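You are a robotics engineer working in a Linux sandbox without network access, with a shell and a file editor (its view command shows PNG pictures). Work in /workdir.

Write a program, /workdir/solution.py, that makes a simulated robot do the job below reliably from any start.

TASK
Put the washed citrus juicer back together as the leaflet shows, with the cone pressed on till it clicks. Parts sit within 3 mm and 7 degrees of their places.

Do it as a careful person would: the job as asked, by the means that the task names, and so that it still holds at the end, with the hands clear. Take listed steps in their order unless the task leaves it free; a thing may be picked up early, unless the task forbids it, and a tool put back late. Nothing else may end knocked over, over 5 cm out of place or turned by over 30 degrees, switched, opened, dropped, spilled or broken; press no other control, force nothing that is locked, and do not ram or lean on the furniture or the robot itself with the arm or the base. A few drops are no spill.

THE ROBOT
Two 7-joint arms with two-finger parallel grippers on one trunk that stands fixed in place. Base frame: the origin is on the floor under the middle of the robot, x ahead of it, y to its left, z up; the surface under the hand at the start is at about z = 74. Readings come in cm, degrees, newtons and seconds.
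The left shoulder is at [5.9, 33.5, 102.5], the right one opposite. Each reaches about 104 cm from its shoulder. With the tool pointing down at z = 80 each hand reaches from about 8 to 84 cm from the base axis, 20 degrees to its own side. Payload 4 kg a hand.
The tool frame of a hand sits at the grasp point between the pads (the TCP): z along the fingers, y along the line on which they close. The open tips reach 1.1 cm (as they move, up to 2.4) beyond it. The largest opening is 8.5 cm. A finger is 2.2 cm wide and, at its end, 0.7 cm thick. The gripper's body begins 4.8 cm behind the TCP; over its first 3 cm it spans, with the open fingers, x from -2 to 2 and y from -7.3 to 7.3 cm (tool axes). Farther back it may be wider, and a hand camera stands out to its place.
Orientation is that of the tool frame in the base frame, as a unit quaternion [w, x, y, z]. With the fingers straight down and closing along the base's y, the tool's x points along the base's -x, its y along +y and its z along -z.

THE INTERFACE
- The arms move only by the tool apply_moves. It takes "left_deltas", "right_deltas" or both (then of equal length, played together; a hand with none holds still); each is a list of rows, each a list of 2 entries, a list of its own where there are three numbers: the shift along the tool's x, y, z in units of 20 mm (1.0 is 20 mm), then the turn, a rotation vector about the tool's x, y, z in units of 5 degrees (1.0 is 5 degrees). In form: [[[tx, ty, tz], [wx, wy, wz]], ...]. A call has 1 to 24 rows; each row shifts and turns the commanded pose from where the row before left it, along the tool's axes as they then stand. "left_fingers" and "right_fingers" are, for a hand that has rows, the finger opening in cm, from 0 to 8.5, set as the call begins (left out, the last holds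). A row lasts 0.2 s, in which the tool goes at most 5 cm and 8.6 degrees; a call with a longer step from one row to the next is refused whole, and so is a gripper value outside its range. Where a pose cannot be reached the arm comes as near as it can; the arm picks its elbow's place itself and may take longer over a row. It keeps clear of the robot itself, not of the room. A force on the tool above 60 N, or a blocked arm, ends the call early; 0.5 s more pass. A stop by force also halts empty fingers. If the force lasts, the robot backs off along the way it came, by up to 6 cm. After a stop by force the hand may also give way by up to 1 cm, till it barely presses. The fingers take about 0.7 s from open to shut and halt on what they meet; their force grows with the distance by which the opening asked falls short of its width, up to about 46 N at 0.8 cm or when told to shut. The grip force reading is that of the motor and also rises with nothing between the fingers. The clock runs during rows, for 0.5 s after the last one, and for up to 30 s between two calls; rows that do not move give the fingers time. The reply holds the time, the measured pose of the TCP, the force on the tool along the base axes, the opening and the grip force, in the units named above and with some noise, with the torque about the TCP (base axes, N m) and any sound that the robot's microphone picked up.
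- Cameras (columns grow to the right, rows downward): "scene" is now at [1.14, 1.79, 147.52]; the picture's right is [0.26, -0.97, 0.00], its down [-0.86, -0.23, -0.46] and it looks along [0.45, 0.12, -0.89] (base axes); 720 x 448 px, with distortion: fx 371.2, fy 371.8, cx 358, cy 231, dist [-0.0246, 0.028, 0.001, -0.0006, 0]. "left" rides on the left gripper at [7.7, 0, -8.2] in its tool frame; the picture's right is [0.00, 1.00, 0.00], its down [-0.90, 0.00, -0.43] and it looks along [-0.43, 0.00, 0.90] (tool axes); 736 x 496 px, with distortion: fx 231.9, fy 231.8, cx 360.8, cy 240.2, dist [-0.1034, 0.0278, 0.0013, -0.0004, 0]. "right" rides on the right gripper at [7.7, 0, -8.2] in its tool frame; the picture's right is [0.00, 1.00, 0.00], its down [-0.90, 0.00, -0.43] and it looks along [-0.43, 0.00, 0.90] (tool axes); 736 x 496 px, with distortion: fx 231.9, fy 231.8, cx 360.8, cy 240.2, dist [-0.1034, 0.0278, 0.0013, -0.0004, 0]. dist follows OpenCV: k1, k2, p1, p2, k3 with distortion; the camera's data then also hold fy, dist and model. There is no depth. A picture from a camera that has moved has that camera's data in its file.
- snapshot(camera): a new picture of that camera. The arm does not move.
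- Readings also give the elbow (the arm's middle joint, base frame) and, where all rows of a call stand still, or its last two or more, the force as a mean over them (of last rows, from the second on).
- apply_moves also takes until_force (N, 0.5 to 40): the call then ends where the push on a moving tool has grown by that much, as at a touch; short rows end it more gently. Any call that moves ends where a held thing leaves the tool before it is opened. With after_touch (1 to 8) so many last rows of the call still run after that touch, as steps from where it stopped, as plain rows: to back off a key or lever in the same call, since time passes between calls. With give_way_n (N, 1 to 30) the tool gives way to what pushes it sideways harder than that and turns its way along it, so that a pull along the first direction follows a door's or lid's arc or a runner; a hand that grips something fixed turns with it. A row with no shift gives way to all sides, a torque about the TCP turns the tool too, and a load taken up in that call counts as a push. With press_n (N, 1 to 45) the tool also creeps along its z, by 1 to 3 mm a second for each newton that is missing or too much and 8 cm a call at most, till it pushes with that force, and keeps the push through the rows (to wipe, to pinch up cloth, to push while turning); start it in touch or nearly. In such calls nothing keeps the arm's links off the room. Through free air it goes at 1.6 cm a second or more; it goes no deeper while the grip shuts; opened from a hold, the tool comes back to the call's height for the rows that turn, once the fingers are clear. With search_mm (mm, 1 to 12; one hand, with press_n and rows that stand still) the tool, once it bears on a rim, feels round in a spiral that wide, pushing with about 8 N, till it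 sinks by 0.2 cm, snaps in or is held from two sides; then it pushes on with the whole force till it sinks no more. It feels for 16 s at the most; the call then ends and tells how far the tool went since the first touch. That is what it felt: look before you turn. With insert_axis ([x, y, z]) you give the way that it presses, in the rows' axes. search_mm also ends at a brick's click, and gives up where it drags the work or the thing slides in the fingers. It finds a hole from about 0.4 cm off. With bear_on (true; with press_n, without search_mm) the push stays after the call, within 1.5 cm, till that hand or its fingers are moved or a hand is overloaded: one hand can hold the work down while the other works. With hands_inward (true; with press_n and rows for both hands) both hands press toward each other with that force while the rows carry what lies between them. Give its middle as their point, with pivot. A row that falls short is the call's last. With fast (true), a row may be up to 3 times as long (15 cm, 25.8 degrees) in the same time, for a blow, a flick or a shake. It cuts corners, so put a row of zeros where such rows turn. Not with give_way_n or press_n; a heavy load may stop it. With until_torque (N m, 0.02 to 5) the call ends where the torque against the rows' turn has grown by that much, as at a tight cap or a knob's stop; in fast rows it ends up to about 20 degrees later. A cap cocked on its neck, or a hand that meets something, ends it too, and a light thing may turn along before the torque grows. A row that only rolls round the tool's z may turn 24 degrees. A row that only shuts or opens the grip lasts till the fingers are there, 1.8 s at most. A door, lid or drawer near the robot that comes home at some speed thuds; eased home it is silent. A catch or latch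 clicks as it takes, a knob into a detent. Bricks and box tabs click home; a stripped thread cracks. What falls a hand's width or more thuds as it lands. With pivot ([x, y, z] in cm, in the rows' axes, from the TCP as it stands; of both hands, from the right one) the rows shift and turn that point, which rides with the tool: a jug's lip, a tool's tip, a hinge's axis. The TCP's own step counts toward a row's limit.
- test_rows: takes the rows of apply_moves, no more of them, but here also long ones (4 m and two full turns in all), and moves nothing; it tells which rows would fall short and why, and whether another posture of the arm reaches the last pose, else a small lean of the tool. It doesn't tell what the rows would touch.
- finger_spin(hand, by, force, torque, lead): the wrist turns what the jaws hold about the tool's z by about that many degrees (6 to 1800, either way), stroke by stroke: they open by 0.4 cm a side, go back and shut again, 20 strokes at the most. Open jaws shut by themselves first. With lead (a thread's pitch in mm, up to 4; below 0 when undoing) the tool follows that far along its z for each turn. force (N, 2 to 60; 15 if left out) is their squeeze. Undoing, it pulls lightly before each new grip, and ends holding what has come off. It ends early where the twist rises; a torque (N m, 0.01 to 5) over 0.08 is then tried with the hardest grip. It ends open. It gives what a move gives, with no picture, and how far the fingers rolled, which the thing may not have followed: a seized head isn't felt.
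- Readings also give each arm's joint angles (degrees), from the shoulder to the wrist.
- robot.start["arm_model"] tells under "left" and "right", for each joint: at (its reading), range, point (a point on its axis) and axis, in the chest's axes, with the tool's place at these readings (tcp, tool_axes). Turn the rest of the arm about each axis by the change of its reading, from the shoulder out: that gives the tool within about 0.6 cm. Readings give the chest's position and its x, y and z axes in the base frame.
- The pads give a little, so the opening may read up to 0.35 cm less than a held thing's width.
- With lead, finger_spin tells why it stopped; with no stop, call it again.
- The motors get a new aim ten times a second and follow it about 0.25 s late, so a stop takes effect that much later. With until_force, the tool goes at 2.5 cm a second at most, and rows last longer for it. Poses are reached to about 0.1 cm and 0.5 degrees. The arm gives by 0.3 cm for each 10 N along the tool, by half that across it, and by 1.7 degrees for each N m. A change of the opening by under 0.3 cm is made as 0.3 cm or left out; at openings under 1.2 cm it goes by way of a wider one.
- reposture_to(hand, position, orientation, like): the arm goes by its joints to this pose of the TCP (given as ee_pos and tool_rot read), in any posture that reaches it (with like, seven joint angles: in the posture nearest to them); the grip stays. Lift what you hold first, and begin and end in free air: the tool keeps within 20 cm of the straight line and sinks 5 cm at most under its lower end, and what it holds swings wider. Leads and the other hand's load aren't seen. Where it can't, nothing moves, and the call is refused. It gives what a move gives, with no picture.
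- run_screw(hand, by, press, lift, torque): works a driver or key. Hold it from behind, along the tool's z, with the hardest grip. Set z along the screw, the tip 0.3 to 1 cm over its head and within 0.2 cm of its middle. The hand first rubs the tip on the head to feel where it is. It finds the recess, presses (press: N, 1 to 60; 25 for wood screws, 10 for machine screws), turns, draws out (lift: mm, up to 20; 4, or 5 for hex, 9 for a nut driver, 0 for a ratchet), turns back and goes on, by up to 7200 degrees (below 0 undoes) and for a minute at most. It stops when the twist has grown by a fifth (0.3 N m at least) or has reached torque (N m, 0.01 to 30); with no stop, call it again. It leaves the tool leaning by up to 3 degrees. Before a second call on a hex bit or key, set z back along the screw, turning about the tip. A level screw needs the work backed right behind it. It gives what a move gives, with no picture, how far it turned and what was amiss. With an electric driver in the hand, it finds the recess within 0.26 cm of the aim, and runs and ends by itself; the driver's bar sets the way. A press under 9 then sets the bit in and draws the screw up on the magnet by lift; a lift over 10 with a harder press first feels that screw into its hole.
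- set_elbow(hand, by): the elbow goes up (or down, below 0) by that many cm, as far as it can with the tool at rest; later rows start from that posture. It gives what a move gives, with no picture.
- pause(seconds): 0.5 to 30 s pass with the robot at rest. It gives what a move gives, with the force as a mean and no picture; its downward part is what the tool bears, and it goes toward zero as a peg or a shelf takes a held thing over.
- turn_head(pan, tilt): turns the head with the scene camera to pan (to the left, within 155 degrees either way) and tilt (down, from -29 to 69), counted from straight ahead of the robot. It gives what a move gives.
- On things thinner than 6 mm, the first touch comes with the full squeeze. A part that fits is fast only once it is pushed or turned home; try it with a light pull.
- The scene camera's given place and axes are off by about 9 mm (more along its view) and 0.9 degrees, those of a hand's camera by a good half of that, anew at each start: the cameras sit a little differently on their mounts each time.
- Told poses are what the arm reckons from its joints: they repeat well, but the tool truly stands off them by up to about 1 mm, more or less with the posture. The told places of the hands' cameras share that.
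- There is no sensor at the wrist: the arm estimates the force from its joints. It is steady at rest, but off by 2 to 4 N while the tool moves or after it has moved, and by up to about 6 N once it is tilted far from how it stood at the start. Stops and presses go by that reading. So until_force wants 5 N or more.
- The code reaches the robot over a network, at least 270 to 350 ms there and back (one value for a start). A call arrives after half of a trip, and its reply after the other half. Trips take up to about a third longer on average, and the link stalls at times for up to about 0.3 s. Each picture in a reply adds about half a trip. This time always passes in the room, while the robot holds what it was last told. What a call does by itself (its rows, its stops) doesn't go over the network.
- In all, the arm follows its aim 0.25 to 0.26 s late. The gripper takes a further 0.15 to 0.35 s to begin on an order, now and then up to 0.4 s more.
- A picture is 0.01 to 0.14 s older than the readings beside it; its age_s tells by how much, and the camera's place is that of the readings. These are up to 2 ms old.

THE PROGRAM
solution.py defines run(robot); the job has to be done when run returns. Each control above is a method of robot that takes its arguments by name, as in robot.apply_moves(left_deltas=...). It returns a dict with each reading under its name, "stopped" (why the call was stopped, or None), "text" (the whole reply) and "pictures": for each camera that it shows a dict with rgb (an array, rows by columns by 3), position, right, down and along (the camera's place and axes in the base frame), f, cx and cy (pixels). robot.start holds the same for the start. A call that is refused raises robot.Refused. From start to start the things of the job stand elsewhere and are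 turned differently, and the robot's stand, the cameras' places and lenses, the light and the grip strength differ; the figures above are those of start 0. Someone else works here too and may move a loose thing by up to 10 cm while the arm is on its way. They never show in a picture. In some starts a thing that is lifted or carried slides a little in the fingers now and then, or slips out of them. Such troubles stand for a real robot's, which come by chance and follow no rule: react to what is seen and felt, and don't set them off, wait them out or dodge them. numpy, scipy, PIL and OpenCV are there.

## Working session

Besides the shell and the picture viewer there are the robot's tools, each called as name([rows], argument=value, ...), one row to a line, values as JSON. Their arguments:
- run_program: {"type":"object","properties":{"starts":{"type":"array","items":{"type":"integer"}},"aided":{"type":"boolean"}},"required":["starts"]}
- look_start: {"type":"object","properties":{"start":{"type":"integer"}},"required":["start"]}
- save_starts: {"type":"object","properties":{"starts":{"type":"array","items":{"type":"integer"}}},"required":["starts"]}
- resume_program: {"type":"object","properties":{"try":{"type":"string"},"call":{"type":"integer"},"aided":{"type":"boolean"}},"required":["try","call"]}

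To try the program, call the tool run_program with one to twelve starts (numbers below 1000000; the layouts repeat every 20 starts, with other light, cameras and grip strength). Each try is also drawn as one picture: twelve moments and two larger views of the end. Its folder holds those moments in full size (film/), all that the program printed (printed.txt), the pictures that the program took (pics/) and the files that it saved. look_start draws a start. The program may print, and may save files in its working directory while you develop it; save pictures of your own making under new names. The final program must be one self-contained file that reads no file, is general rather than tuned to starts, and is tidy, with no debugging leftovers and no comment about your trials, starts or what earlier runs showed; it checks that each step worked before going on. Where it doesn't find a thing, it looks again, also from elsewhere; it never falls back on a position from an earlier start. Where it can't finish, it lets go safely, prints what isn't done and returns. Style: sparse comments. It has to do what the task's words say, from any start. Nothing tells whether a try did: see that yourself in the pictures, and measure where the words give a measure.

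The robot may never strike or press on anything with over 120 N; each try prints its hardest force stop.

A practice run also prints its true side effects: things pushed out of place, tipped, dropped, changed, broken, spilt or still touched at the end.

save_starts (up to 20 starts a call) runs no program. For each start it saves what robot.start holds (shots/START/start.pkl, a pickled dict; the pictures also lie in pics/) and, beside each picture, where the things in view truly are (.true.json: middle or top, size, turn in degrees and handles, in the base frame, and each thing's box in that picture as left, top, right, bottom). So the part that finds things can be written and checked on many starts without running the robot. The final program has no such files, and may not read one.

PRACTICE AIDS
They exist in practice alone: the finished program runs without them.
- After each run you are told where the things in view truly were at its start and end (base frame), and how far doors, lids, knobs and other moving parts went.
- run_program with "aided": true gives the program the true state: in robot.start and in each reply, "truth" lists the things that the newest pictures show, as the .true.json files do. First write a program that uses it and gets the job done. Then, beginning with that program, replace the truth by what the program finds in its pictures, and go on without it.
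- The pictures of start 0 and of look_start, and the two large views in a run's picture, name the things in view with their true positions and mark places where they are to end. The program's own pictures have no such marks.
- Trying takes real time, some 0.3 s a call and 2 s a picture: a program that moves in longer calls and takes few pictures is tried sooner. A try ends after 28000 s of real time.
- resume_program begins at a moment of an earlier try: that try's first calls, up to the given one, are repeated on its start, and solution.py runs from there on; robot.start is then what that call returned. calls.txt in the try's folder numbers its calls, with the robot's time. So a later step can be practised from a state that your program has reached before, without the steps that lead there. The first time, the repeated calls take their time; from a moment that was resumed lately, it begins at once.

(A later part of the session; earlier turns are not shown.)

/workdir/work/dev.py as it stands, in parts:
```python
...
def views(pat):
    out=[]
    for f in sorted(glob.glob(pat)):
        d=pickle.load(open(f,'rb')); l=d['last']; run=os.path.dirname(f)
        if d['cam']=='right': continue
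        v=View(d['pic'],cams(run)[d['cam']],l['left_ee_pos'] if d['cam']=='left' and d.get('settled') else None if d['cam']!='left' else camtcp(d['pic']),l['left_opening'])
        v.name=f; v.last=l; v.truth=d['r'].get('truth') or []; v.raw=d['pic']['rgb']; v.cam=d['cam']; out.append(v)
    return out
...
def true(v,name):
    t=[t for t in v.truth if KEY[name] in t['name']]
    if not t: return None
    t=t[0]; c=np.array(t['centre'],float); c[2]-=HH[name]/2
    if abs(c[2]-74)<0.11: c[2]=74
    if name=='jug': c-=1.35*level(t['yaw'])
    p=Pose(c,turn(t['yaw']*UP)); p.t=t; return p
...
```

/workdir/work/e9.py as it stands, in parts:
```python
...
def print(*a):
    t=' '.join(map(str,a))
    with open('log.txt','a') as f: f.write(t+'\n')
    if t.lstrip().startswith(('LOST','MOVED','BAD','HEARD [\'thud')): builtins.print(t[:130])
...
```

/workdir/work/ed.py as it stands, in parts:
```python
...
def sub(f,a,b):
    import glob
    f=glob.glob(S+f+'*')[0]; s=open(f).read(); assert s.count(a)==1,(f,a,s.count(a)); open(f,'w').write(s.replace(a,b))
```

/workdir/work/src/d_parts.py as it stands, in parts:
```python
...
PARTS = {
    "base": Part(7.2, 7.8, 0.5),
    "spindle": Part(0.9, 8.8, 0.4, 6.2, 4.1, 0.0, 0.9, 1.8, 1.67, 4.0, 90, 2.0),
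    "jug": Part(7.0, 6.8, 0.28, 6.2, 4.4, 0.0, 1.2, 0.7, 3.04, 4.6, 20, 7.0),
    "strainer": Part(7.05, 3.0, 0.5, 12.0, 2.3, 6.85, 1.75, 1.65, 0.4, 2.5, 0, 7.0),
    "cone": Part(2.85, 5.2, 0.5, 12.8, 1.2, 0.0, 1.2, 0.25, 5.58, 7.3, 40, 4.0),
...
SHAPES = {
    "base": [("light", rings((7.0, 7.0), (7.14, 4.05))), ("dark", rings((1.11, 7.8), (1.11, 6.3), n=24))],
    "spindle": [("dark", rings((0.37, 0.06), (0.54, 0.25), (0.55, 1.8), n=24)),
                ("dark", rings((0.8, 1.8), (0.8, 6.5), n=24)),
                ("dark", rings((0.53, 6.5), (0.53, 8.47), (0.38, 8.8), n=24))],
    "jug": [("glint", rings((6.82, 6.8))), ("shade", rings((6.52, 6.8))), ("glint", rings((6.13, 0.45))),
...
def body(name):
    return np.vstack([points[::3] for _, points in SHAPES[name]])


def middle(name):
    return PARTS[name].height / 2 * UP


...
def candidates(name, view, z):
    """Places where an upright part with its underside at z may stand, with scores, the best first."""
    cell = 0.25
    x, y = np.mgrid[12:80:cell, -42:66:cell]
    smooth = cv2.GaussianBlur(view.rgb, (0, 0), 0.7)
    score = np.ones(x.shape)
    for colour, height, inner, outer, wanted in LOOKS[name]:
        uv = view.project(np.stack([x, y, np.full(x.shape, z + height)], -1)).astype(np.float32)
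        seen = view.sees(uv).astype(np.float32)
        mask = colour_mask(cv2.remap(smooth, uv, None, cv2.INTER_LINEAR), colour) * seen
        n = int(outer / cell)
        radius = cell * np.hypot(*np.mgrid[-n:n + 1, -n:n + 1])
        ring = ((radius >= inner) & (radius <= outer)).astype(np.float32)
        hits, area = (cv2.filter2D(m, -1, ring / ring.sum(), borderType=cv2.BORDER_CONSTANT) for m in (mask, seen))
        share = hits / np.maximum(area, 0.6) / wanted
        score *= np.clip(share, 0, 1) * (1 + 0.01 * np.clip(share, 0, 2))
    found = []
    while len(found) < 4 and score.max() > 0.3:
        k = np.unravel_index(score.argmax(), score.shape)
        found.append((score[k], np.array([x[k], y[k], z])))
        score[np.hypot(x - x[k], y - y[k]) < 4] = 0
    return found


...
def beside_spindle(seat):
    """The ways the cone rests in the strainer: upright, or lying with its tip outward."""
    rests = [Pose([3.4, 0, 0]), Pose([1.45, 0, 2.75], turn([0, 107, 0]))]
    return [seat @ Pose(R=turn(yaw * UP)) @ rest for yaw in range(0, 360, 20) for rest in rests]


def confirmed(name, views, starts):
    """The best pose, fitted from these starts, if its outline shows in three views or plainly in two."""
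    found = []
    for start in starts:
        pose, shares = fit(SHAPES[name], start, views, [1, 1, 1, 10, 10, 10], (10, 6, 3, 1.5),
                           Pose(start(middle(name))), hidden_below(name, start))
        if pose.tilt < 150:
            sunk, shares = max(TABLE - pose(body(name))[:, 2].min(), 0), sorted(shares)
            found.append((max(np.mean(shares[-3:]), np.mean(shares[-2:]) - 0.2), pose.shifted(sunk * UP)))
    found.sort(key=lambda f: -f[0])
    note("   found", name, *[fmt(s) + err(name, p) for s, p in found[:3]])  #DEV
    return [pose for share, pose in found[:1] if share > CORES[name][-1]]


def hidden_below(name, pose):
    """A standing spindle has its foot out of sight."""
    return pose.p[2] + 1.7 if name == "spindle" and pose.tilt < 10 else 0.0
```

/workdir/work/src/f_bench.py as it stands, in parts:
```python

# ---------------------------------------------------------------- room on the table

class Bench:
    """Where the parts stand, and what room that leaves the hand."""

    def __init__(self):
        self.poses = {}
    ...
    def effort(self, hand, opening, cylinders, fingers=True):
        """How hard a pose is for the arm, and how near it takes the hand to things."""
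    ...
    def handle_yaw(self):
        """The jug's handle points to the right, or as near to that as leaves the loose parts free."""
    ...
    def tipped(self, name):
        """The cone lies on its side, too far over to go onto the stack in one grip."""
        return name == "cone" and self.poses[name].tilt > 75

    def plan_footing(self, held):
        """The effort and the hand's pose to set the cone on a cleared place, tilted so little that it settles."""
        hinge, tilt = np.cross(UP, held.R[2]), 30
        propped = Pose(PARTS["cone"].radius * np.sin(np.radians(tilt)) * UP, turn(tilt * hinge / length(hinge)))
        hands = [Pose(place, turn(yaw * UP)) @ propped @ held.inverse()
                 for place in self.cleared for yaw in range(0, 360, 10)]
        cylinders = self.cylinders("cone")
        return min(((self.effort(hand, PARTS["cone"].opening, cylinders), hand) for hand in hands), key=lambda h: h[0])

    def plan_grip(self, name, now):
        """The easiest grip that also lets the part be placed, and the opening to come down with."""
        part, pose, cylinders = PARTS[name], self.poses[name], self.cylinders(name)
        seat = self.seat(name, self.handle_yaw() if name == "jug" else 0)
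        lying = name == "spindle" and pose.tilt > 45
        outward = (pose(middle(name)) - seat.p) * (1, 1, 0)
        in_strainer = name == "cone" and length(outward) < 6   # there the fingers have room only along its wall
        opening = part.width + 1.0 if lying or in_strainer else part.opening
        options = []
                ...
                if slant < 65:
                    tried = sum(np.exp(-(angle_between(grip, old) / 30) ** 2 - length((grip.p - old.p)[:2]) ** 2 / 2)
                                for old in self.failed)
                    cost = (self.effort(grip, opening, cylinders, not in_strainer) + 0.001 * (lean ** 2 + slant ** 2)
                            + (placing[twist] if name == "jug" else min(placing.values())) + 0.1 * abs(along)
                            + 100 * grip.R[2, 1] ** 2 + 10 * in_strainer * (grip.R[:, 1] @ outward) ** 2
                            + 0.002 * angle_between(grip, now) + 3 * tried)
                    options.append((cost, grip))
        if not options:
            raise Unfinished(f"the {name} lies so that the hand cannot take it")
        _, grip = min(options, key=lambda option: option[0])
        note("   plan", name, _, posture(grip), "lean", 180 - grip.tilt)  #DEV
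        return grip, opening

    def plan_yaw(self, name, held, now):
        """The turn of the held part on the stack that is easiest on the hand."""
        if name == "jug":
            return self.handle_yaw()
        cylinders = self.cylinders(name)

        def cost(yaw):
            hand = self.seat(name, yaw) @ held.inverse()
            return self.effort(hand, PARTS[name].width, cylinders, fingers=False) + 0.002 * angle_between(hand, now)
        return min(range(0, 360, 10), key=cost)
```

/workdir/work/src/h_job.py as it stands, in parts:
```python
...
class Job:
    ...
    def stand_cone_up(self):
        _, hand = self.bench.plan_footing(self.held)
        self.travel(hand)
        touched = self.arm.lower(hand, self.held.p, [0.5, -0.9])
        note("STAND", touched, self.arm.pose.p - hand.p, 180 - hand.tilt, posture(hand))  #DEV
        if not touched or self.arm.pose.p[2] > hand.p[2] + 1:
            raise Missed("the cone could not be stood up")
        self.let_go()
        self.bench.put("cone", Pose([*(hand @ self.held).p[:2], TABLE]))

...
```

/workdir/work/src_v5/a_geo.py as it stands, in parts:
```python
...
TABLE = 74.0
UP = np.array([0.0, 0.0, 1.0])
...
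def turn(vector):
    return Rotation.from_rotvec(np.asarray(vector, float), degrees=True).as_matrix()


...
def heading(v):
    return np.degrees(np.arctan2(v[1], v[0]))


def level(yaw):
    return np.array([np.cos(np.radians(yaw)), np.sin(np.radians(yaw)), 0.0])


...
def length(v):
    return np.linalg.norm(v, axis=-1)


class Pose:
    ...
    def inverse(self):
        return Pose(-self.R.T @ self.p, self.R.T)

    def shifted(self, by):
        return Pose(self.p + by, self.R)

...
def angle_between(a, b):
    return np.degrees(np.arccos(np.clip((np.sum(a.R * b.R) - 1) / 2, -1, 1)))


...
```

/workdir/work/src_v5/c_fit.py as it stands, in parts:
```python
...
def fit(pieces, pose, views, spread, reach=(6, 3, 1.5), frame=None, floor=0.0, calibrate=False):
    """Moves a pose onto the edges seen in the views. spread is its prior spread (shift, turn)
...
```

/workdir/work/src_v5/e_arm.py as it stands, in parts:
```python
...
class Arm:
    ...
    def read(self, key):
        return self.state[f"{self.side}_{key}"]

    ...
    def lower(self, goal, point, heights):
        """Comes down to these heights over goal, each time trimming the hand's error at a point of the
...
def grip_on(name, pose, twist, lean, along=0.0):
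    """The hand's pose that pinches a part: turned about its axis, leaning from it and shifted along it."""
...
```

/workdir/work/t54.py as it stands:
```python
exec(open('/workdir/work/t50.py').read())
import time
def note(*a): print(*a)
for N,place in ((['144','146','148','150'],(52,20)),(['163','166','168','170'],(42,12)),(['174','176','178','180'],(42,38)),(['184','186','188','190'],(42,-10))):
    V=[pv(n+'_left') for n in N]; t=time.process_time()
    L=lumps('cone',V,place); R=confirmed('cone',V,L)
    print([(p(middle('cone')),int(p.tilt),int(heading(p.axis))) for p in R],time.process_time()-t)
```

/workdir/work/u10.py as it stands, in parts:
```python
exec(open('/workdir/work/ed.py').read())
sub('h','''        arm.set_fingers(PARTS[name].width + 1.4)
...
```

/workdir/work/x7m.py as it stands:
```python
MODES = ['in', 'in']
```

run_program(starts=[145,146,148,151,152,153], aided=true)

```text
start 145: the program ran to its end; ended at 475 s after 217 calls; force stops 0; side effects: none; picture: runs/038_start145/film.png
truly, at the start (base frame, cm): juicer motor base middle [44.6, 8.4, 77.9], turned 151.0 degrees; drive spindle middle [42.0, 23.9, 78.8], turned -126.0 degrees; juice jug middle [36.5, -12.5, 77.4], turned 3.0 degrees; pulp strainer middle [56.5, 30.3, 75.5], turned -103.0 degrees; dust cover middle [58.4, -12.3, 77.8], turned -89.0 degrees; reamer cone middle [29.6, 31.8, 76.6], turned -80.0 degrees; spindle holder middle [42.0, 23.9, 75.0], turned -126.0 degrees; leaflet middle [77.5, 13.9, 87.3], turned -90.0 degrees; ice pack middle [39.5, -46.5, 75.1], turned -90.0 degrees; short divider middle [52.3, -55.0, 77.4], turned -90.0 degrees; long divider middle [56.4, -55.0, 77.4], turned -90.0 degrees; peg rack middle [54.5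, -55.0, 75.5], turned -90.0 degrees; dressing pot middle [40.5, -56.0, 76.0], turned -90.0 degrees
truly, at the end (base frame, cm): juicer motor base middle [44.6, 8.4, 77.9], turned 151.0 degrees; juice jug middle [44.7, 7.1, 83.6], turned -91.0 degrees; pulp strainer middle [44.6, 8.5, 87.5], turned -101.0 degrees; dust cover middle [44.6, 8.4, 91.2], turned -89.0 degrees; reamer cone middle [44.6, 8.4, 89.3], turned 130.0 degrees; ice pack middle [39.5, -46.5, 75.1], turned -90.0 degrees; spindle holder middle [42.0, 23.9, 75.0], turned -126.0 degrees; dressing pot middle [40.5, -56.0, 76.0], turned -90.0 degrees; short divider middle [52.3, -55.0, 77.4], turned -90.0 degrees; long divider middle [56.4, -55.0, 77.4], turned -90.0 degrees; peg rack middle [54.5, -55.0, 75.5], turned -90.0 degrees
SABOTAGE in [-0.69 3.94 0.00]
DROPPED cone [44.12 12.22 93.01] 
SABOTAGE in [-1.73 1.00 0.00]
DROPPED cone [42.68 9.57 94.32] 
STAND True [-0.01 -0.08 -0.11] 54.75 [-81.96 38.34 49.14 168.16]
SLIDE cover [-0.11 0.12 0.00]

start 146: the program ran to its end; ended at 517 s after 223 calls; force stops 0; side effects: none; picture: runs/038_start146/film.png
truly, at the start (base frame, cm): juicer motor base middle [49.2, 11.5, 77.9], turned -180.0 degrees; drive spindle middle [28.4, 17.5, 78.8], turned -76.0 degrees; juice jug middle [28.3, -17.7, 77.4], turned -87.0 degrees; pulp strainer middle [44.1, 32.3, 75.5], turned 160.0 degrees; dust cover middle [47.1, -12.6, 77.8], turned 26.0 degrees; reamer cone middle [26.7, 32.7, 76.6], turned 57.0 degrees; spindle holder middle [28.4, 17.5, 75.0], turned -76.0 degrees; leaflet middle [71.6, -2.7, 87.3], turned -88.0 degrees
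truly, at the end (base frame, cm): juicer motor base middle [49.3, 11.5, 77.9], turned -180.0 degrees; juice jug middle [49.3, 10.0, 83.6], turned -89.0 degrees; pulp strainer middle [49.2, 11.4, 87.5], turned 131.0 degrees; dust cover middle [49.1, 11.4, 91.2], turned 29.0 degrees; reamer cone middle [49.3, 11.4, 89.3], turned -176.0 degrees; ice pack middle [34.5, -46.5, 75.1], turned -90.0 degrees; dressing pot middle [35.5, -56.0, 76.0], turned -90.0 degrees; short divider middle [47.3, -55.0, 77.4], turned -90.0 degrees; long divider middle [51.4, -55.0, 77.4], turned -90.0 degrees; spindle holder middle [28.4, 17.5, 75.0], turned -76.0 degrees; peg rack middle [49.5, -55.0, 75.5], turned -90.0 degrees; lunch box middle [44.5, -75.5, 77.0], turned -90.0 degrees
DROPPED strainer [42.84 25.52 91.63] 
TOUCHED strainer [0.03 -0.06 1.35]
AGAIN strainer
SABOTAGE in [-2.82 -1.03 0.00]
DROPPED cone [46.77 10.39 93.24] 
SABOTAGE in [-1.37 -3.76 0.00]
DROPPED cone [47.93 7.72 93.42] 
STAND True [0.01 -0.13 -0.10] 24.92 [-64.56 41.96 8.62 165.64]

start 148: the program ran to its end; ended at 649 s after 271 calls; force stops 0; side effects: none; picture: runs/038_start148/film.png
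truly, at the start (base frame, cm): juicer motor base middle [47.7, 17.0, 77.9], turned -90.0 degrees; drive spindle middle [35.7, 28.2, 78.8], turned -95.0 degrees; juice jug middle [34.2, -7.5, 77.4], turned -80.0 degrees; pulp strainer middle [42.6, 43.3, 75.5], turned -36.0 degrees; dust cover middle [54.4, -15.6, 77.8], turned -160.0 degrees; reamer cone middle [28.8, 13.9, 76.6], turned -38.0 degrees; spindle holder middle [35.7, 28.2, 75.0], turned -95.0 degrees; leaflet middle [67.9, 21.1, 87.3], turned -87.0 degrees; short divider middle [47.3, -45.0, 77.4], turned -90.0 degrees; long divider middle [51.4, -45.0, 77.4], turned -90.0 degrees; ice pack middle [34.5, -36.5, 75.1], turned -90.0 degrees; peg rack middle [49.5, -45.0, 75.5], turned -90.0 degrees; dressing pot middle [35.5, -46.0, 76.0], turned -90.0 degrees
truly, at the end (base frame, cm): juicer motor base middle [47.7, 17.0, 77.9], turned -90.0 degrees; drive spindle middle [47.7, 17.0, 84.6], turned -90.0 degrees; juice jug middle [47.8, 15.6, 83.6], turned -89.0 degrees; pulp strainer middle [47.8, 17.0, 87.5], turned -36.0 degrees; dust cover middle [47.7, 17.0, 91.2], turned -150.0 degrees; reamer cone middle [47.7, 17.0, 89.3], turned 60.0 degrees; dressing pot middle [35.5, -46.0, 76.0], turned -90.0 degrees; short divider middle [47.3, -45.0, 77.4], turned -90.0 degrees; spindle holder middle [35.7, 28.2, 75.0], turned -95.0 degrees; long divider middle [51.4, -45.0, 77.4], turned -90.0 degrees; ice pack middle [34.5, -36.5, 75.1], turned -90.0 degrees; peg rack middle [49.5, -45.0, 75.5], turned -90.0 degrees; lunch box middle [44.5, -65.5, 77.0], turned -90.0 degrees; leaflet middle [67.9, 21.1, 87.3], turned -87.0 degrees
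DROPPED jug [34.00 -6.16 94.42] thud
SABOTAGE in [1.00 -1.73 0.00]
DROPPED cone [48.87 15.22 93.01] 
STAND False [-0.04 0.01 -0.75] 45.34 [-36.70 36.02 39.87 199.25]
MISSED cone the cone could not be stood up
DROPPED cone [30.83 -9.65 94.28] thud
HUNT cone
STAND True [0.07 0.01 0.18] 75.16 [-26.94 33.13 80.80 168.29]
SABOTAGE in [2.00 0.00 0.00]
DROPPED cone [49.75 17.16 92.82] thud
STAND True [-0.01 -0.06 -0.01] 34.93 [-45.57 35.72 23.87 212.14]
SLIDE cover [-0.17 0.10 0.00]

start 151: the program ran to its end; ended at 475 s after 218 calls; force stops 0; side effects: none; picture: runs/038_start151/film.png
truly, at the start (base frame, cm): juicer motor base middle [54.8, 5.7, 77.9], turned -85.0 degrees; drive spindle middle [36.5, 25.4, 78.8], turned -112.0 degrees; juice jug middle [39.4, -15.9, 77.4], turned -128.0 degrees; pulp strainer middle [55.7, 32.4, 75.5], turned -82.0 degrees; dust cover middle [34.6, 9.7, 77.8], turned -180.0 degrees; reamer cone middle [42.0, 38.4, 76.6], turned 70.0 degrees; spindle holder middle [36.5, 25.4, 75.0], turned -112.0 degrees; leaflet middle [80.1, -0.6, 87.3], turned -85.0 degrees; ice pack middle [39.5, -46.5, 75.1], turned -90.0 degrees
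truly, at the end (base frame, cm): juicer motor base middle [54.8, 5.7, 77.9], turned -85.0 degrees; juice jug middle [54.7, 4.3, 83.6], turned -90.0 degrees; pulp strainer middle [54.6, 5.6, 87.5], turned -83.0 degrees; dust cover middle [54.7, 5.6, 91.2], turned 177.0 degrees; reamer cone middle [54.7, 5.7, 89.3], turned 102.0 degrees; spindle holder middle [36.4, 25.4, 75.0], turned -112.0 degrees; ice pack middle [39.5, -46.5, 75.1], turned -90.0 degrees; dressing pot middle [40.5, -56.0, 76.0], turned -90.0 degrees; short divider middle [52.3, -55.0, 77.4], turned -90.0 degrees; long divider middle [56.4, -55.0, 77.4], turned -90.0 degrees; peg rack middle [54.5, -55.0, 75.5], turned -90.0 degrees
truly, parts that move: right pantry door turns from 0 (shut) to 108 (open) degrees: 0 at the start, 0 to 0 on the way, 0 at the end
SABOTAGE in [-1.37 -3.76 0.00]
DROPPED cone [42.09 38.27 93.00] thud
SABOTAGE in [1.00 -1.73 0.00]
DROPPED cone [55.84 3.66 93.30] thud
STAND True [0.10 -0.12 -0.34] 65.35 [-74.73 37.30 61.78 177.90]
DROPPED cover [34.73 9.83 91.65] snap
DROPPED cover [33.86 9.26 101.23] snapthud

start 152: the program ran to its end; ended at 672 s after 273 calls; force stops 0; side effects: none; picture: runs/038_start152/film.png
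truly, at the start (base frame, cm): juicer motor base middle [51.4, 13.9, 77.9], turned -113.0 degrees; drive spindle middle [42.1, 38.6, 78.8], turned -72.0 degrees; juice jug middle [36.2, -7.9, 77.4], turned 178.0 degrees; pulp strainer middle [62.1, 45.9, 75.5], turned -84.0 degrees; dust cover middle [57.1, -10.0, 77.8], turned -89.0 degrees; reamer cone middle [46.3, 48.8, 76.6], turned 35.0 degrees; spindle holder middle [42.1, 38.6, 75.0], turned -72.0 degrees; ice pack middle [39.5, -36.5, 75.1], turned -90.0 degrees; short divider middle [52.3, -45.0, 77.4], turned -90.0 degrees; long divider middle [56.4, -45.0, 77.4], turned -90.0 degrees; leaflet middle [80.3, 13.8, 87.3], turned -92.0 degrees; peg rack middle [54.5, -45.0, 75.5], turned -90.0 degrees; dressing pot middle [40.5, -46.0, 76.0], turned -90.0 degrees
truly, at the end (base frame, cm): juicer motor base middle [51.4, 13.9, 77.9], turned -113.0 degrees; drive spindle middle [51.4, 13.9, 84.6], turned -113.0 degrees; juice jug middle [51.4, 12.4, 83.6], turned -90.0 degrees; pulp strainer middle [51.4, 13.8, 87.5], turned -81.0 degrees; dust cover middle [51.5, 13.8, 91.2], turned -79.0 degrees; reamer cone middle [51.4, 13.9, 89.3], turned 171.0 degrees; dressing pot middle [40.5, -46.0, 76.0], turned -90.0 degrees; short divider middle [52.3, -45.0, 77.4], turned -90.0 degrees; ice pack middle [39.5, -36.5, 75.1], turned -90.0 degrees; spindle holder middle [42.0, 38.5, 75.0], turned -72.0 degrees; long divider middle [56.4, -45.0, 77.4], turned -90.0 degrees; peg rack middle [54.5, -45.0, 75.5], turned -90.0 degrees; lunch box middle [49.5, -65.5, 77.0], turned -90.0 degrees
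SABOTAGE in [2.00 0.00 0.00]
DROPPED cone [46.36 48.80 93.27] thud
HUNT cone
STAND False [0.02 0.01 -0.86] 35.21 [-33.27 45.14 40.17 238.33]
MISSED cone the cone could not be stood up
STAND False [0.07 -0.03 -0.89] 35.21 [-33.27 45.14 40.17 238.33]
MISSED cone the cone could not be stood up
REGRIP cone
HUNT cone
STAND True [0.05 -0.04 -0.10] 35.04 [-33.66 54.37 58.91 229.03]
SABOTAGE in [1.93 2.30 0.00]
DROPPED cone [52.94 16.24 93.48] thud
AGAIN cone
AGAIN cone
AGAIN cone
HUNT cone
SEARCH cone

start 153: the program ran to its end; ended at 501 s after 219 calls; force stops 0; side effects: none; picture: runs/038_start153/film.png
truly, at the start (base frame, cm): juicer motor base middle [36.3, 10.4, 77.9], turned -90.0 degrees; drive spindle middle [29.9, 24.5, 78.8], turned -88.0 degrees; juice jug middle [29.4, -9.9, 77.4], turned -95.0 degrees; pulp strainer middle [50.3, 32.1, 75.5], turned 100.0 degrees; dust cover middle [56.0, -6.4, 77.8], turned -83.0 degrees; reamer cone middle [29.8, 38.7, 76.6], turned 76.0 degrees; leaflet middle [69.9, 24.5, 87.3], turned -89.0 degrees; spindle holder middle [29.9, 24.5, 75.0], turned -88.0 degrees; ice pack middle [34.5, -41.5, 75.1], turned -90.0 degrees; short divider middle [47.3, -50.0, 77.4], turned -90.0 degrees; long divider middle [51.4, -50.0, 77.4], turned -90.0 degrees
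truly, at the end (base frame, cm): juicer motor base middle [36.3, 10.4, 77.9], turned -90.0 degrees; juice jug middle [36.4, 9.1, 83.6], turned -90.0 degrees; pulp strainer middle [36.2, 10.4, 87.5], turned 100.0 degrees; dust cover middle [36.2, 10.4, 91.2], turned -83.0 degrees; reamer cone middle [36.3, 10.4, 89.3], turned -38.0 degrees; dressing pot middle [35.5, -51.0, 76.0], turned -90.0 degrees; short divider middle [47.3, -50.0, 77.4], turned -90.0 degrees; ice pack middle [34.5, -41.5, 75.1], turned -90.0 degrees; spindle holder middle [29.9, 24.5, 75.0], turned -88.0 degrees; long divider middle [51.4, -50.0, 77.4], turned -90.0 degrees; peg rack middle [49.5, -50.0, 75.5], turned -90.0 degrees; leaflet middle [69.9, 24.5, 87.3], turned -89.0 degrees; lunch box middle [44.5, -70.5, 77.0], turned -90.0 degrees
SABOTAGE in [-1.73 1.00 0.00]
DROPPED cone [34.67 11.31 93.13] 
STAND True [0.01 0.03 -0.02] 64.81 [-95.63 34.61 64.37 180.57]
SABOTAGE in [-2.82 -1.03 0.00]
DROPPED cone [33.35 9.39 93.26] 
AGAIN cone
HUNT cone
```

```bash
cd /workdir && awk '/SABOTAGE in/{p=1} p' runs/038_start152/log.txt | grep -v "press\|cover" | cut -c1-140 | head -64; echo; awk '/SABOTAGE in/{p++} p==2' runs/038_start153/log.txt | grep -v "press\|cover" | cut -c1-140 | head -14;  awk '/SABOTAGE in/{p++} p==1' runs/038_start148/log.txt | grep -v "press\|cover" | cut -c1-140 | head -24
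```

```text
 24 189.9 SABOTAGE in [2.00 0.00 0.00]
 24 192.6    heard thud
 24 192.6 DROPPED cone [46.36 48.80 93.27] thud
 24 195.4    plan cone 0.14 [20.70 43.54 36.27 99.30] lean 0.00
 25 197.3 HUNT cone
 29 210.4    found cone 0.99e[-0.05 -0.14 0.24]t117.2/117 0.98e[-0.02 -0.17 0.19]t117.2/117 0.97e[-0.02 -0.15 0.21]t118.7/117
 29 210.4    plan cone 7.85 [21.77 42.87 39.42 201.68] lean 52.30
 30 240.9    track cone 0.97 e[0.03 -0.04 0.15]t117.1/117
 30 240.9    plan cone 7.53 [21.77 42.87 39.42 201.68] lean 52.30
 31 248.8    track cone 0.94 e[0.02 -0.04 0.03]t117.2/117
 32 253.7    track cone 0.78 e[0.01 -0.04 0.05]t117.4/117
 32 256.3    shut cone 5.61
 32 275.5 STAND False [0.02 0.01 -0.86] 35.21 [-33.27 45.14 40.17 238.33]
 32 275.5 MISSED cone the cone could not be stood up
 32 290.1 STAND False [0.07 -0.03 -0.89] 35.21 [-33.27 45.14 40.17 238.33]
 32 290.1 MISSED cone the cone could not be stood up
 32 290.1 REGRIP cone
 32 309.4    plan cone 7.53 [21.77 42.87 39.42 201.68] lean 52.30
 33 313.8    track cone 0.52 e[0.02 -0.12 0.29]t117.1/121
 33 313.8 HUNT cone
 37 330.2    found cone 0.99e[0.02 -0.00 0.20]t119.9/121 0.99e[0.01 -0.03 0.21]t120.2/121 0.93e[-0.00 -0.04 0.18]t122.1/121
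 37 330.2    plan cone 8.02 [16.39 38.24 42.31 181.38] lean 55.06
 38 358.5    track cone 1.00 e[-0.07 0.04 0.13]t119.9/121
 38 358.5    plan cone 7.74 [16.39 38.24 42.31 181.38] lean 55.06
 39 366.3    track cone 0.97 e[-0.07 0.04 0.11]t120.1/121
 40 371.2    track cone 0.87 e[-0.05 0.08 0.10]t120.4/121
 40 373.9    shut cone 5.61
 40 393.3 STAND True [0.05 -0.04 -0.10] 35.04 [-33.66 54.37 58.91 229.03]
 40 394.8    plan cone 0.20 [-52.62 52.44 43.42 212.62] lean 0.00
 41 400.6    spot cone 1.00 e[0.02 -0.04 0.00]t0.0/0
 41 400.6    plan cone 0.06 [-52.91 51.67 42.76 212.91] lean 0.00
 42 409.0    track cone 0.84 e[0.03 0.04 -0.05]t0.3/0
 43 414.0    track cone 0.76 e[-0.03 0.04 -0.07]t0.2/0
 43 416.7    shut cone 5.48
 43 416.7 SABOTAGE in [1.93 2.30 0.00]
 43 424.5 DROPPED cone [52.94 16.24 93.48] thud
 47 443.7    found cone 0.56e[20.20 12.61 -12.31]t20.5/67 0.56e[18.85 10.95 -11.56]t125.3/67 0.54e[19.12 11.24 -12.00]t76.4/67
 47 443.7    plan cone 0.85 [-20.11 54.09 61.59 260.11] lean 0.00
 48 472.0    track cone 0.38 e[-0.85 -1.30 1.73]t0.2/67
 48 472.0    plan cone 0.77 [-20.11 54.09 61.59 260.11] lean 0.00
 49 475.4    track cone 0.58 e[-0.49 -0.59 1.64]t0.2/67
 49 475.4 AGAIN cone
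 49 475.4    plan cone 0.77 [-20.11 54.09 61.59 260.11] lean 0.00
 50 477.3    track cone 0.46 e[-0.72 -1.16 1.57]t0.1/67
 50 477.3    plan cone 0.77 [-20.11 54.09 61.59 260.11] lean 0.00
 51 480.4    track cone 0.54 e[-0.49 -0.59 1.65]t0.2/67
 51 480.4 AGAIN cone
 51 480.4    plan cone 0.77 [-20.11 54.09 61.59 260.11] lean 0.00
 52 482.4    track cone 0.48 e[-0.73 -1.17 1.56]t0.2/67
 52 482.4    plan cone 0.77 [-20.11 54.09 61.59 260.11] lean 0.00
 53 485.4    track cone 0.55 e[-0.49 -0.60 1.64]t0.2/67
 53 485.4 AGAIN cone
 53 485.4 HUNT cone
 57 503.7    found cone 0.66e[0.03 0.01 0.04]t74.0/67 0.59e[18.99 10.89 -11.72]t136.1/67 0.54e[2.20 -1.04 -7.56]t107.0/67
 57 503.7 SEARCH cone
 62 551.3    found cone 0.88e[0.07 -0.02 0.08]t67.7/67 0.54e[19.58 1.62 -10.96]t10.9/67 0.54e[19.58 1.62 -10.96]t10.9/67
 62 551.3    plan cone 2.70 [-0.58 60.45 83.27 227.28] lean 37.71
 63 581.4    track cone 0.83 e[0.04 0.02 0.07]t67.4/67
 63 581.4    plan cone 2.60 [-0.58 60.45 83.27 227.28] lean 37.71
 64 584.5    track cone 0.82 e[-0.01 -0.05 0.06]t67.4/67
 65 589.4    track cone 0.55 e[0.00 -0.00 0.00]t68.0/67
 65 591.9    shut cone 5.61
 66 598.1    held cone 0.82 e[-0.05 -0.05 -0.08]t0.4/1 0.82 e[-0.05 -0.05 -0.07]t0.5/1 prior e[-0.17 -0.01 -0.07]t0.2/1
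 66 598.1    stack strainer 0.99 e[-0.06 -0.07 0.00]t0.0/0 shift [-0.00 -0.03 0.00]

 34 305.6 SABOTAGE in [-2.82 -1.03 0.00]
 34 312.5 DROPPED cone [33.35 9.39 93.26] 
 38 331.7    found cone 0.57e[-0.10 0.03 -0.03]t81.5/69 0.51e[0.23 -1.19 -7.62]t113.0/69 0.49e[4.46 1.79 -0.81]t10.3/69
 38 331.7    plan cone 0.29 [-41.31 41.76 57.15 241.31] lean 0.00
 39 358.1    track cone 0.38 e[1.22 0.55 1.78]t0.2/69
 39 358.1    plan cone 0.18 [-41.31 41.76 57.15 241.31] lean 0.00
 40 361.3    track cone 0.30 e[1.04 0.48 1.79]t0.1/69
 40 361.3 AGAIN cone
 40 361.3    plan cone 0.18 [-41.31 41.76 57.15 241.31] lean 0.00
 41 363.1    track cone 0.34 e[1.23 0.57 1.77]t0.2/69
 41 363.1 HUNT cone
 45 380.0    found cone 0.88e[-0.10 -0.03 0.10]t70.1/69 0.61e[-0.11 0.04 -0.06]t83.5/69 0.52e[4.57 1.78 -0.86]t13.3/69
 45 380.0    plan cone 4.70 [-75.34 38.15 63.94 129.06] lean 40.09
 46 406.2    track cone 0.78 e[0.03 0.01 0.03]t69.6/69
 27 213.3 SABOTAGE in [1.00 -1.73 0.00]
 27 220.2 DROPPED cone [48.87 15.22 93.01] 
 31 239.5    found cone 0.86e[0.06 0.01 0.04]t108.1/108 0.58e[18.40 -8.04 -0.31]t124.6/108 0.57e[18.53 -7.89 0.05]t120.7/108
 31 239.5    plan cone 13.97 [-31.13 64.87 94.87 166.43] lean 33.19
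 32 275.6    track cone 0.74 e[0.05 0.03 -0.03]t108.5/108
 32 275.6    plan cone 13.68 [-31.13 64.87 94.87 166.43] lean 33.19
 33 279.4    track cone 0.72 e[0.02 0.03 -0.01]t108.5/108
 34 284.4    track cone 0.58 e[-0.06 0.14 0.06]t108.0/108
 34 287.0    shut cone 5.52
 34 303.8 STAND False [-0.04 0.01 -0.75] 45.34 [-36.70 36.02 39.87 199.25]
 34 303.8 MISSED cone the cone could not be stood up
 34 306.4    heard thud
 34 307.6 DROPPED cone [30.83 -9.65 94.28] thud
 34 310.4    plan cone 0.57 [-60.07 50.15 41.48 300.07] lean 0.00
 35 317.8 HUNT cone
 39 337.6    found cone 1.00e[0.06 -0.01 0.19]t120.6/121 1.00e[0.06 -0.01 0.19]t120.8/121 1.00e[0.06 -0.01 0.17]t120.8/121
 39 337.6    plan cone 22.81 [-60.13 54.66 34.17 73.08] lean 16.89
 40 370.0    track cone 0.95 e[0.04 0.05 0.09]t120.5/121
 40 370.0    plan cone 22.57 [-60.13 54.66 34.17 73.08] lean 16.89
 41 377.8    track cone 0.92 e[0.10 0.05 0.01]t121.5/121
 42 382.9    track cone 0.78 e[0.06 0.04 0.04]t121.4/121
 42 385.5    shut cone 5.56
 42 404.6 STAND True [0.07 0.01 0.18] 75.16 [-26.94 33.13 80.80 168.29]
 42 406.0    plan cone 0.56 [-60.06 50.16 41.49 300.06] lean 0.00
```

```bash
cd /workdir && cat > work/t57.py <<'E'
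exec(open('/workdir/work/dev.py').read())
import time
def note(*a): print(*a)
for s,ns in ((152,(59,60,61,62)),(153,(42,43,44,45)),(152,(44,45,46,47)),(153,(35,36,37,38))):
    run=f'/workdir/runs/038_start{s}'
    V=[views(f'{run}/snap_{n}_*')[0] for n in ns]; t=true(V[1],'cone').t; st=true(V[1],'strainer'); t0=time.process_time()
    def err(name,p): return 'e%s t%d/%d'%(p(middle('cone'))-t['centre'],p.tilt,t['tilt'])
    seat=Pose([*st.p[:2],86.8]); out=heading(np.array(t['centre'])-st.p)
    S=[Pose(np.array(t['centre'])-R@middle('cone'),R) for R in [turn(68*level(h)) for h in range(0,360,30)]]
    for p in confirmed('cone',V,S):
        q=(seat@Pose(R=turn(out*UP))).inverse()@p; print('   rel',q.p,q.axis,q(middle('cone')))
    confirmed('cone',V,beside_spindle(seat))
E
python work/t57.py
```

```text
   found cone 0.88e[ 0.05 -0.02  0.08] t68/67 0.87e[ 0.06 -0.02  0.08] t68/67 0.86e[ 0.06 -0.02  0.08] t67/67
   rel [ 2.42 -0.04  2.22] [ 0.93 -0.01  0.37] [ 4.84 -0.06  3.18]
   found cone 0.53e[ 0.02  0.01 -0.42] t99/67 0.48e[-0.45 -0.67  0.78] t9/67 0.48e[-0.63 -0.8   0.82] t7/67
   found cone 0.88e[-0.1  -0.03  0.1 ] t69/69 0.88e[-0.1  -0.03  0.1 ] t70/69 0.87e[-0.1  -0.03  0.12] t69/69
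   rel [ 2.28 -0.24  2.21] [0.94 0.09 0.34] [ 4.71 -0.01  3.1 ]
   found cone 0.54e[-0.12  0.06 -0.04] t88/69 0.46e[ 7.62 -1.03 -1.11] t111/69 0.45e[ 7.67  3.21 -0.3 ] t5/69
   found cone 0.90e[0.03 0.01 0.1 ] t68/67 0.84e[0.05 0.02 0.12] t67/67 0.84e[0.05 0.03 0.12] t67/67
   rel [ 2.43 -0.05  2.24] [0.93 0.01 0.37] [ 4.85 -0.02  3.2 ]
   found cone 0.48e[-0.05 -0.03 -0.05] t83/67 0.45e[-0.46 -7.93 -0.79] t109/67 0.43e[-4.38 -7.03 -0.19] t6/67
   found cone 0.88e[-0.1  -0.03  0.1 ] t70/69 0.87e[-0.1  -0.02  0.09] t70/69 0.86e[-0.1  -0.03  0.09] t70/69
   rel [ 2.28 -0.24  2.21] [0.94 0.09 0.34] [ 4.71 -0.01  3.1 ]
   found cone 0.49e[-0.11  0.07 -0.06] t89/69 0.44e[ 1.12  1.3  -0.24] t13/69 0.42e[0.95 0.58 0.9 ] t4/69
```

```bash
cd /workdir && python - <<'E'
exec(open('/workdir/work/ed.py').read())
sub('d','''    """The ways the cone rests in the strainer: upright, or lying with its tip outward."""
    rests = [Pose([3.4, 0, 0]), Pose([1.45, 0, 2.75], turn([0, 107, 0]))]
''','''    """The ways the cone rests in the strainer: upright, leaning on the rim, or lying with its tip outward."""
    rests = [Pose([3.4, 0, 0]), Pose([2.35, 0, 2.2], turn([0, 68, 0])), Pose([1.45, 0, 2.75], turn([0, 107, 0]))]
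''')
s=open(S+'d_parts.py').read()
a=s.index('    found = []\n    for start in starts:\n        pose, shares = fit(SHAPES[name], start, views'); b=s.index('    note("   found"')
s=s[:a]+'''    def refine(start):
        pose, shares = fit(SHAPES[name], start, views, [1, 1, 1, 10, 10, 10], (10, 6, 3, 1.5),
                           Pose(start(middle(name))), hidden_below(name, start))
        sunk, shares = max(TABLE - pose(body(name))[:, 2].min(), 0), sorted(shares)
        return max(np.mean(shares[-3:]), np.mean(shares[-2:]) - 0.2) * (pose.tilt < 150), pose.shifted(sunk * UP)

    found = sorted(map(refine, starts), key=lambda f: -f[0])
    found = sorted(found[:3] + [refine(pose) for _, pose in found[:3]], key=lambda f: -f[0])
'''+s[b:]
open(S+'d_parts.py','w').write(s)

s=open(S+'f_bench.py').read()
a=s.index('    def plan_grip('); b=s.index('        if not options:')
s=s[:a]+'''    def placing_efforts(self, name, lean, along):
        """For each twist of a grip, the effort to put the part where it goes next."""
        if self.tipped(name):
            return dict.fromkeys(YAWS, self.plan_footing(grip_on(name, Pose(), 0, lean).inverse())[0])
        seat, cylinders = self.seat(name, self.handle_yaw() if name == "jug" else 0), self.cylinders(name)
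        efforts = {twist: self.effort(grip_on(name, seat, twist, lean, along), PARTS[name].width, cylinders, False)
                   for twist in YAWS}
        return efforts if name == "jug" else dict.fromkeys(YAWS, min(efforts.values()))

    def plan_grip(self, name, now):
        """The easiest grip that also lets the part be placed, and the opening to come down with."""
        part, pose, cylinders = PARTS[name], self.poses[name], self.cylinders(name)
        lying = name == "spindle" and pose.tilt > 45
        outward = (pose(middle(name)) - self.poses["base"].p) * (1, 1, 0)
        in_strainer = name == "cone" and length(outward) < 6   # there the fingers have room only along its wall
        opening = part.width + 1.0 if lying or in_strainer else part.opening
        leans = range(-105, 106, 10) if self.tipped(name) else range(-min(part.lean, 20), part.lean + 1, 10)
        options = []
        for lean, along in product(leans, (0, -1.1, 1.9) if lying else (0.3 * in_strainer,)):
            for twist, placing in self.placing_efforts(name, lean, along).items():
                grip = grip_on(name, pose, twist, lean, along)
                slant = 180 - grip.tilt
                if slant < 65:
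                    tried = sum(np.exp(-(angle_between(grip, old) / 30) ** 2 - length((grip.p - old.p)[:2]) ** 2 / 2)
                                for old in self.failed)
                    askew = 100 * grip.R[2, 1] ** 2 + 10 * in_strainer * (grip.R[:, 1] @ outward) ** 2
                    cost = (self.effort(grip, opening, cylinders, not in_strainer) + placing + askew + 3 * tried
                            + 0.001 * (lean ** 2 + slant ** 2) + 0.1 * abs(along) + 0.002 * angle_between(grip, now))
                    options.append((cost, grip))
'''+s[b:]
s=s.replace('''        hands = [Pose(place, turn(yaw * UP)) @ propped @ held.inverse()
                 for place in self.cleared for yaw in range(0, 360, 10)]
''','''        hands = [Pose(place, turn(yaw * UP)) @ propped @ held.inverse() for place in self.cleared for yaw in YAWS]
''').replace('min(range(0, 360, 10), key=cost)','min(YAWS, key=cost)').replace('''room on the table

class''','''room on the table

YAWS = range(0, 360, 10)


class''')
open(S+'f_bench.py','w').write(s)
sub('h','''        touched = self.arm.lower(hand, self.held.p, [0.5, -0.9])
''','''        touched = self.arm.lower(hand, self.held.p, [0.5, -1.8])   # it may swing upright between the pads
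''')
sub('h','''        if not touched or self.arm.pose.p[2] > hand.p[2] + 1:
''','''        if self.arm.pose.p[2] > hand.p[2] + 1.5:
''')
E
python work/t57.py | grep -v rel | sed -n '2~2p'; python work/t54.py | tail -8; awk 'length>120 && !/#DEV/' work/src/*.py; grep -n "def stand_cone_up" -A11 work/src/h_job.py;  echo "MODES = ['in', 'side', 'in']" > work/x7m.py; python work/build.py work/x7.py work/x7m.py
```

```text
   found cone 0.87e[ 0.05 -0.03  0.08] t68/67 0.87e[ 0.05 -0.02  0.09] t68/67 0.86e[ 0.05 -0.02  0.09] t68/67
   found cone 0.88e[-0.1  -0.02  0.1 ] t70/69 0.88e[-0.1  -0.02  0.1 ] t70/69 0.88e[-0.1  -0.03  0.11] t70/69
   found cone 0.84e[0.05 0.02 0.13] t67/67 0.84e[0.05 0.02 0.12] t67/67 0.82e[0.05 0.02 0.13] t67/67
   found cone 0.87e[-0.1  -0.03  0.1 ] t69/69 0.87e[-0.09 -0.03  0.09] t69/69 0.86e[-0.09 -0.03  0.09] t70/69
   found cone 0.80 0.80 0.39
[(array([58.63, 42.46, 76.28]), 120, -173)] 5.6050147589999995
   found cone 0.43 0.42 0.41
[] 5.625664758
   found cone 1.00 0.93 0.84
[(array([58.69, 42.48, 76.28]), 120, -172)] 5.339362054999999
   found cone 0.47 0.39 0.39
[] 5.225472276999998
224:    def stand_cone_up(self):
225-        _, hand = self.bench.plan_footing(self.held)
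226-        self.travel(hand)
227-        touched = self.arm.lower(hand, self.held.p, [0.5, -1.8])   # it may swing upright between the pads
228-        note("STAND", touched, self.arm.pose.p - hand.p, 180 - hand.tilt, posture(hand))  #DEV
229-        if self.arm.pose.p[2] > hand.p[2] + 1.5:
230-            raise Missed("the cone could not be stood up")
231-        self.let_go()
232-        self.bench.put("cone", Pose([*(hand @ self.held).p[:2], TABLE]))
233-
234-    def measure_held(self, view):
235-        """Finds how the part lies in the fingers, allowing for a slide. Tells whether it was recognised."""
1390 lines
```

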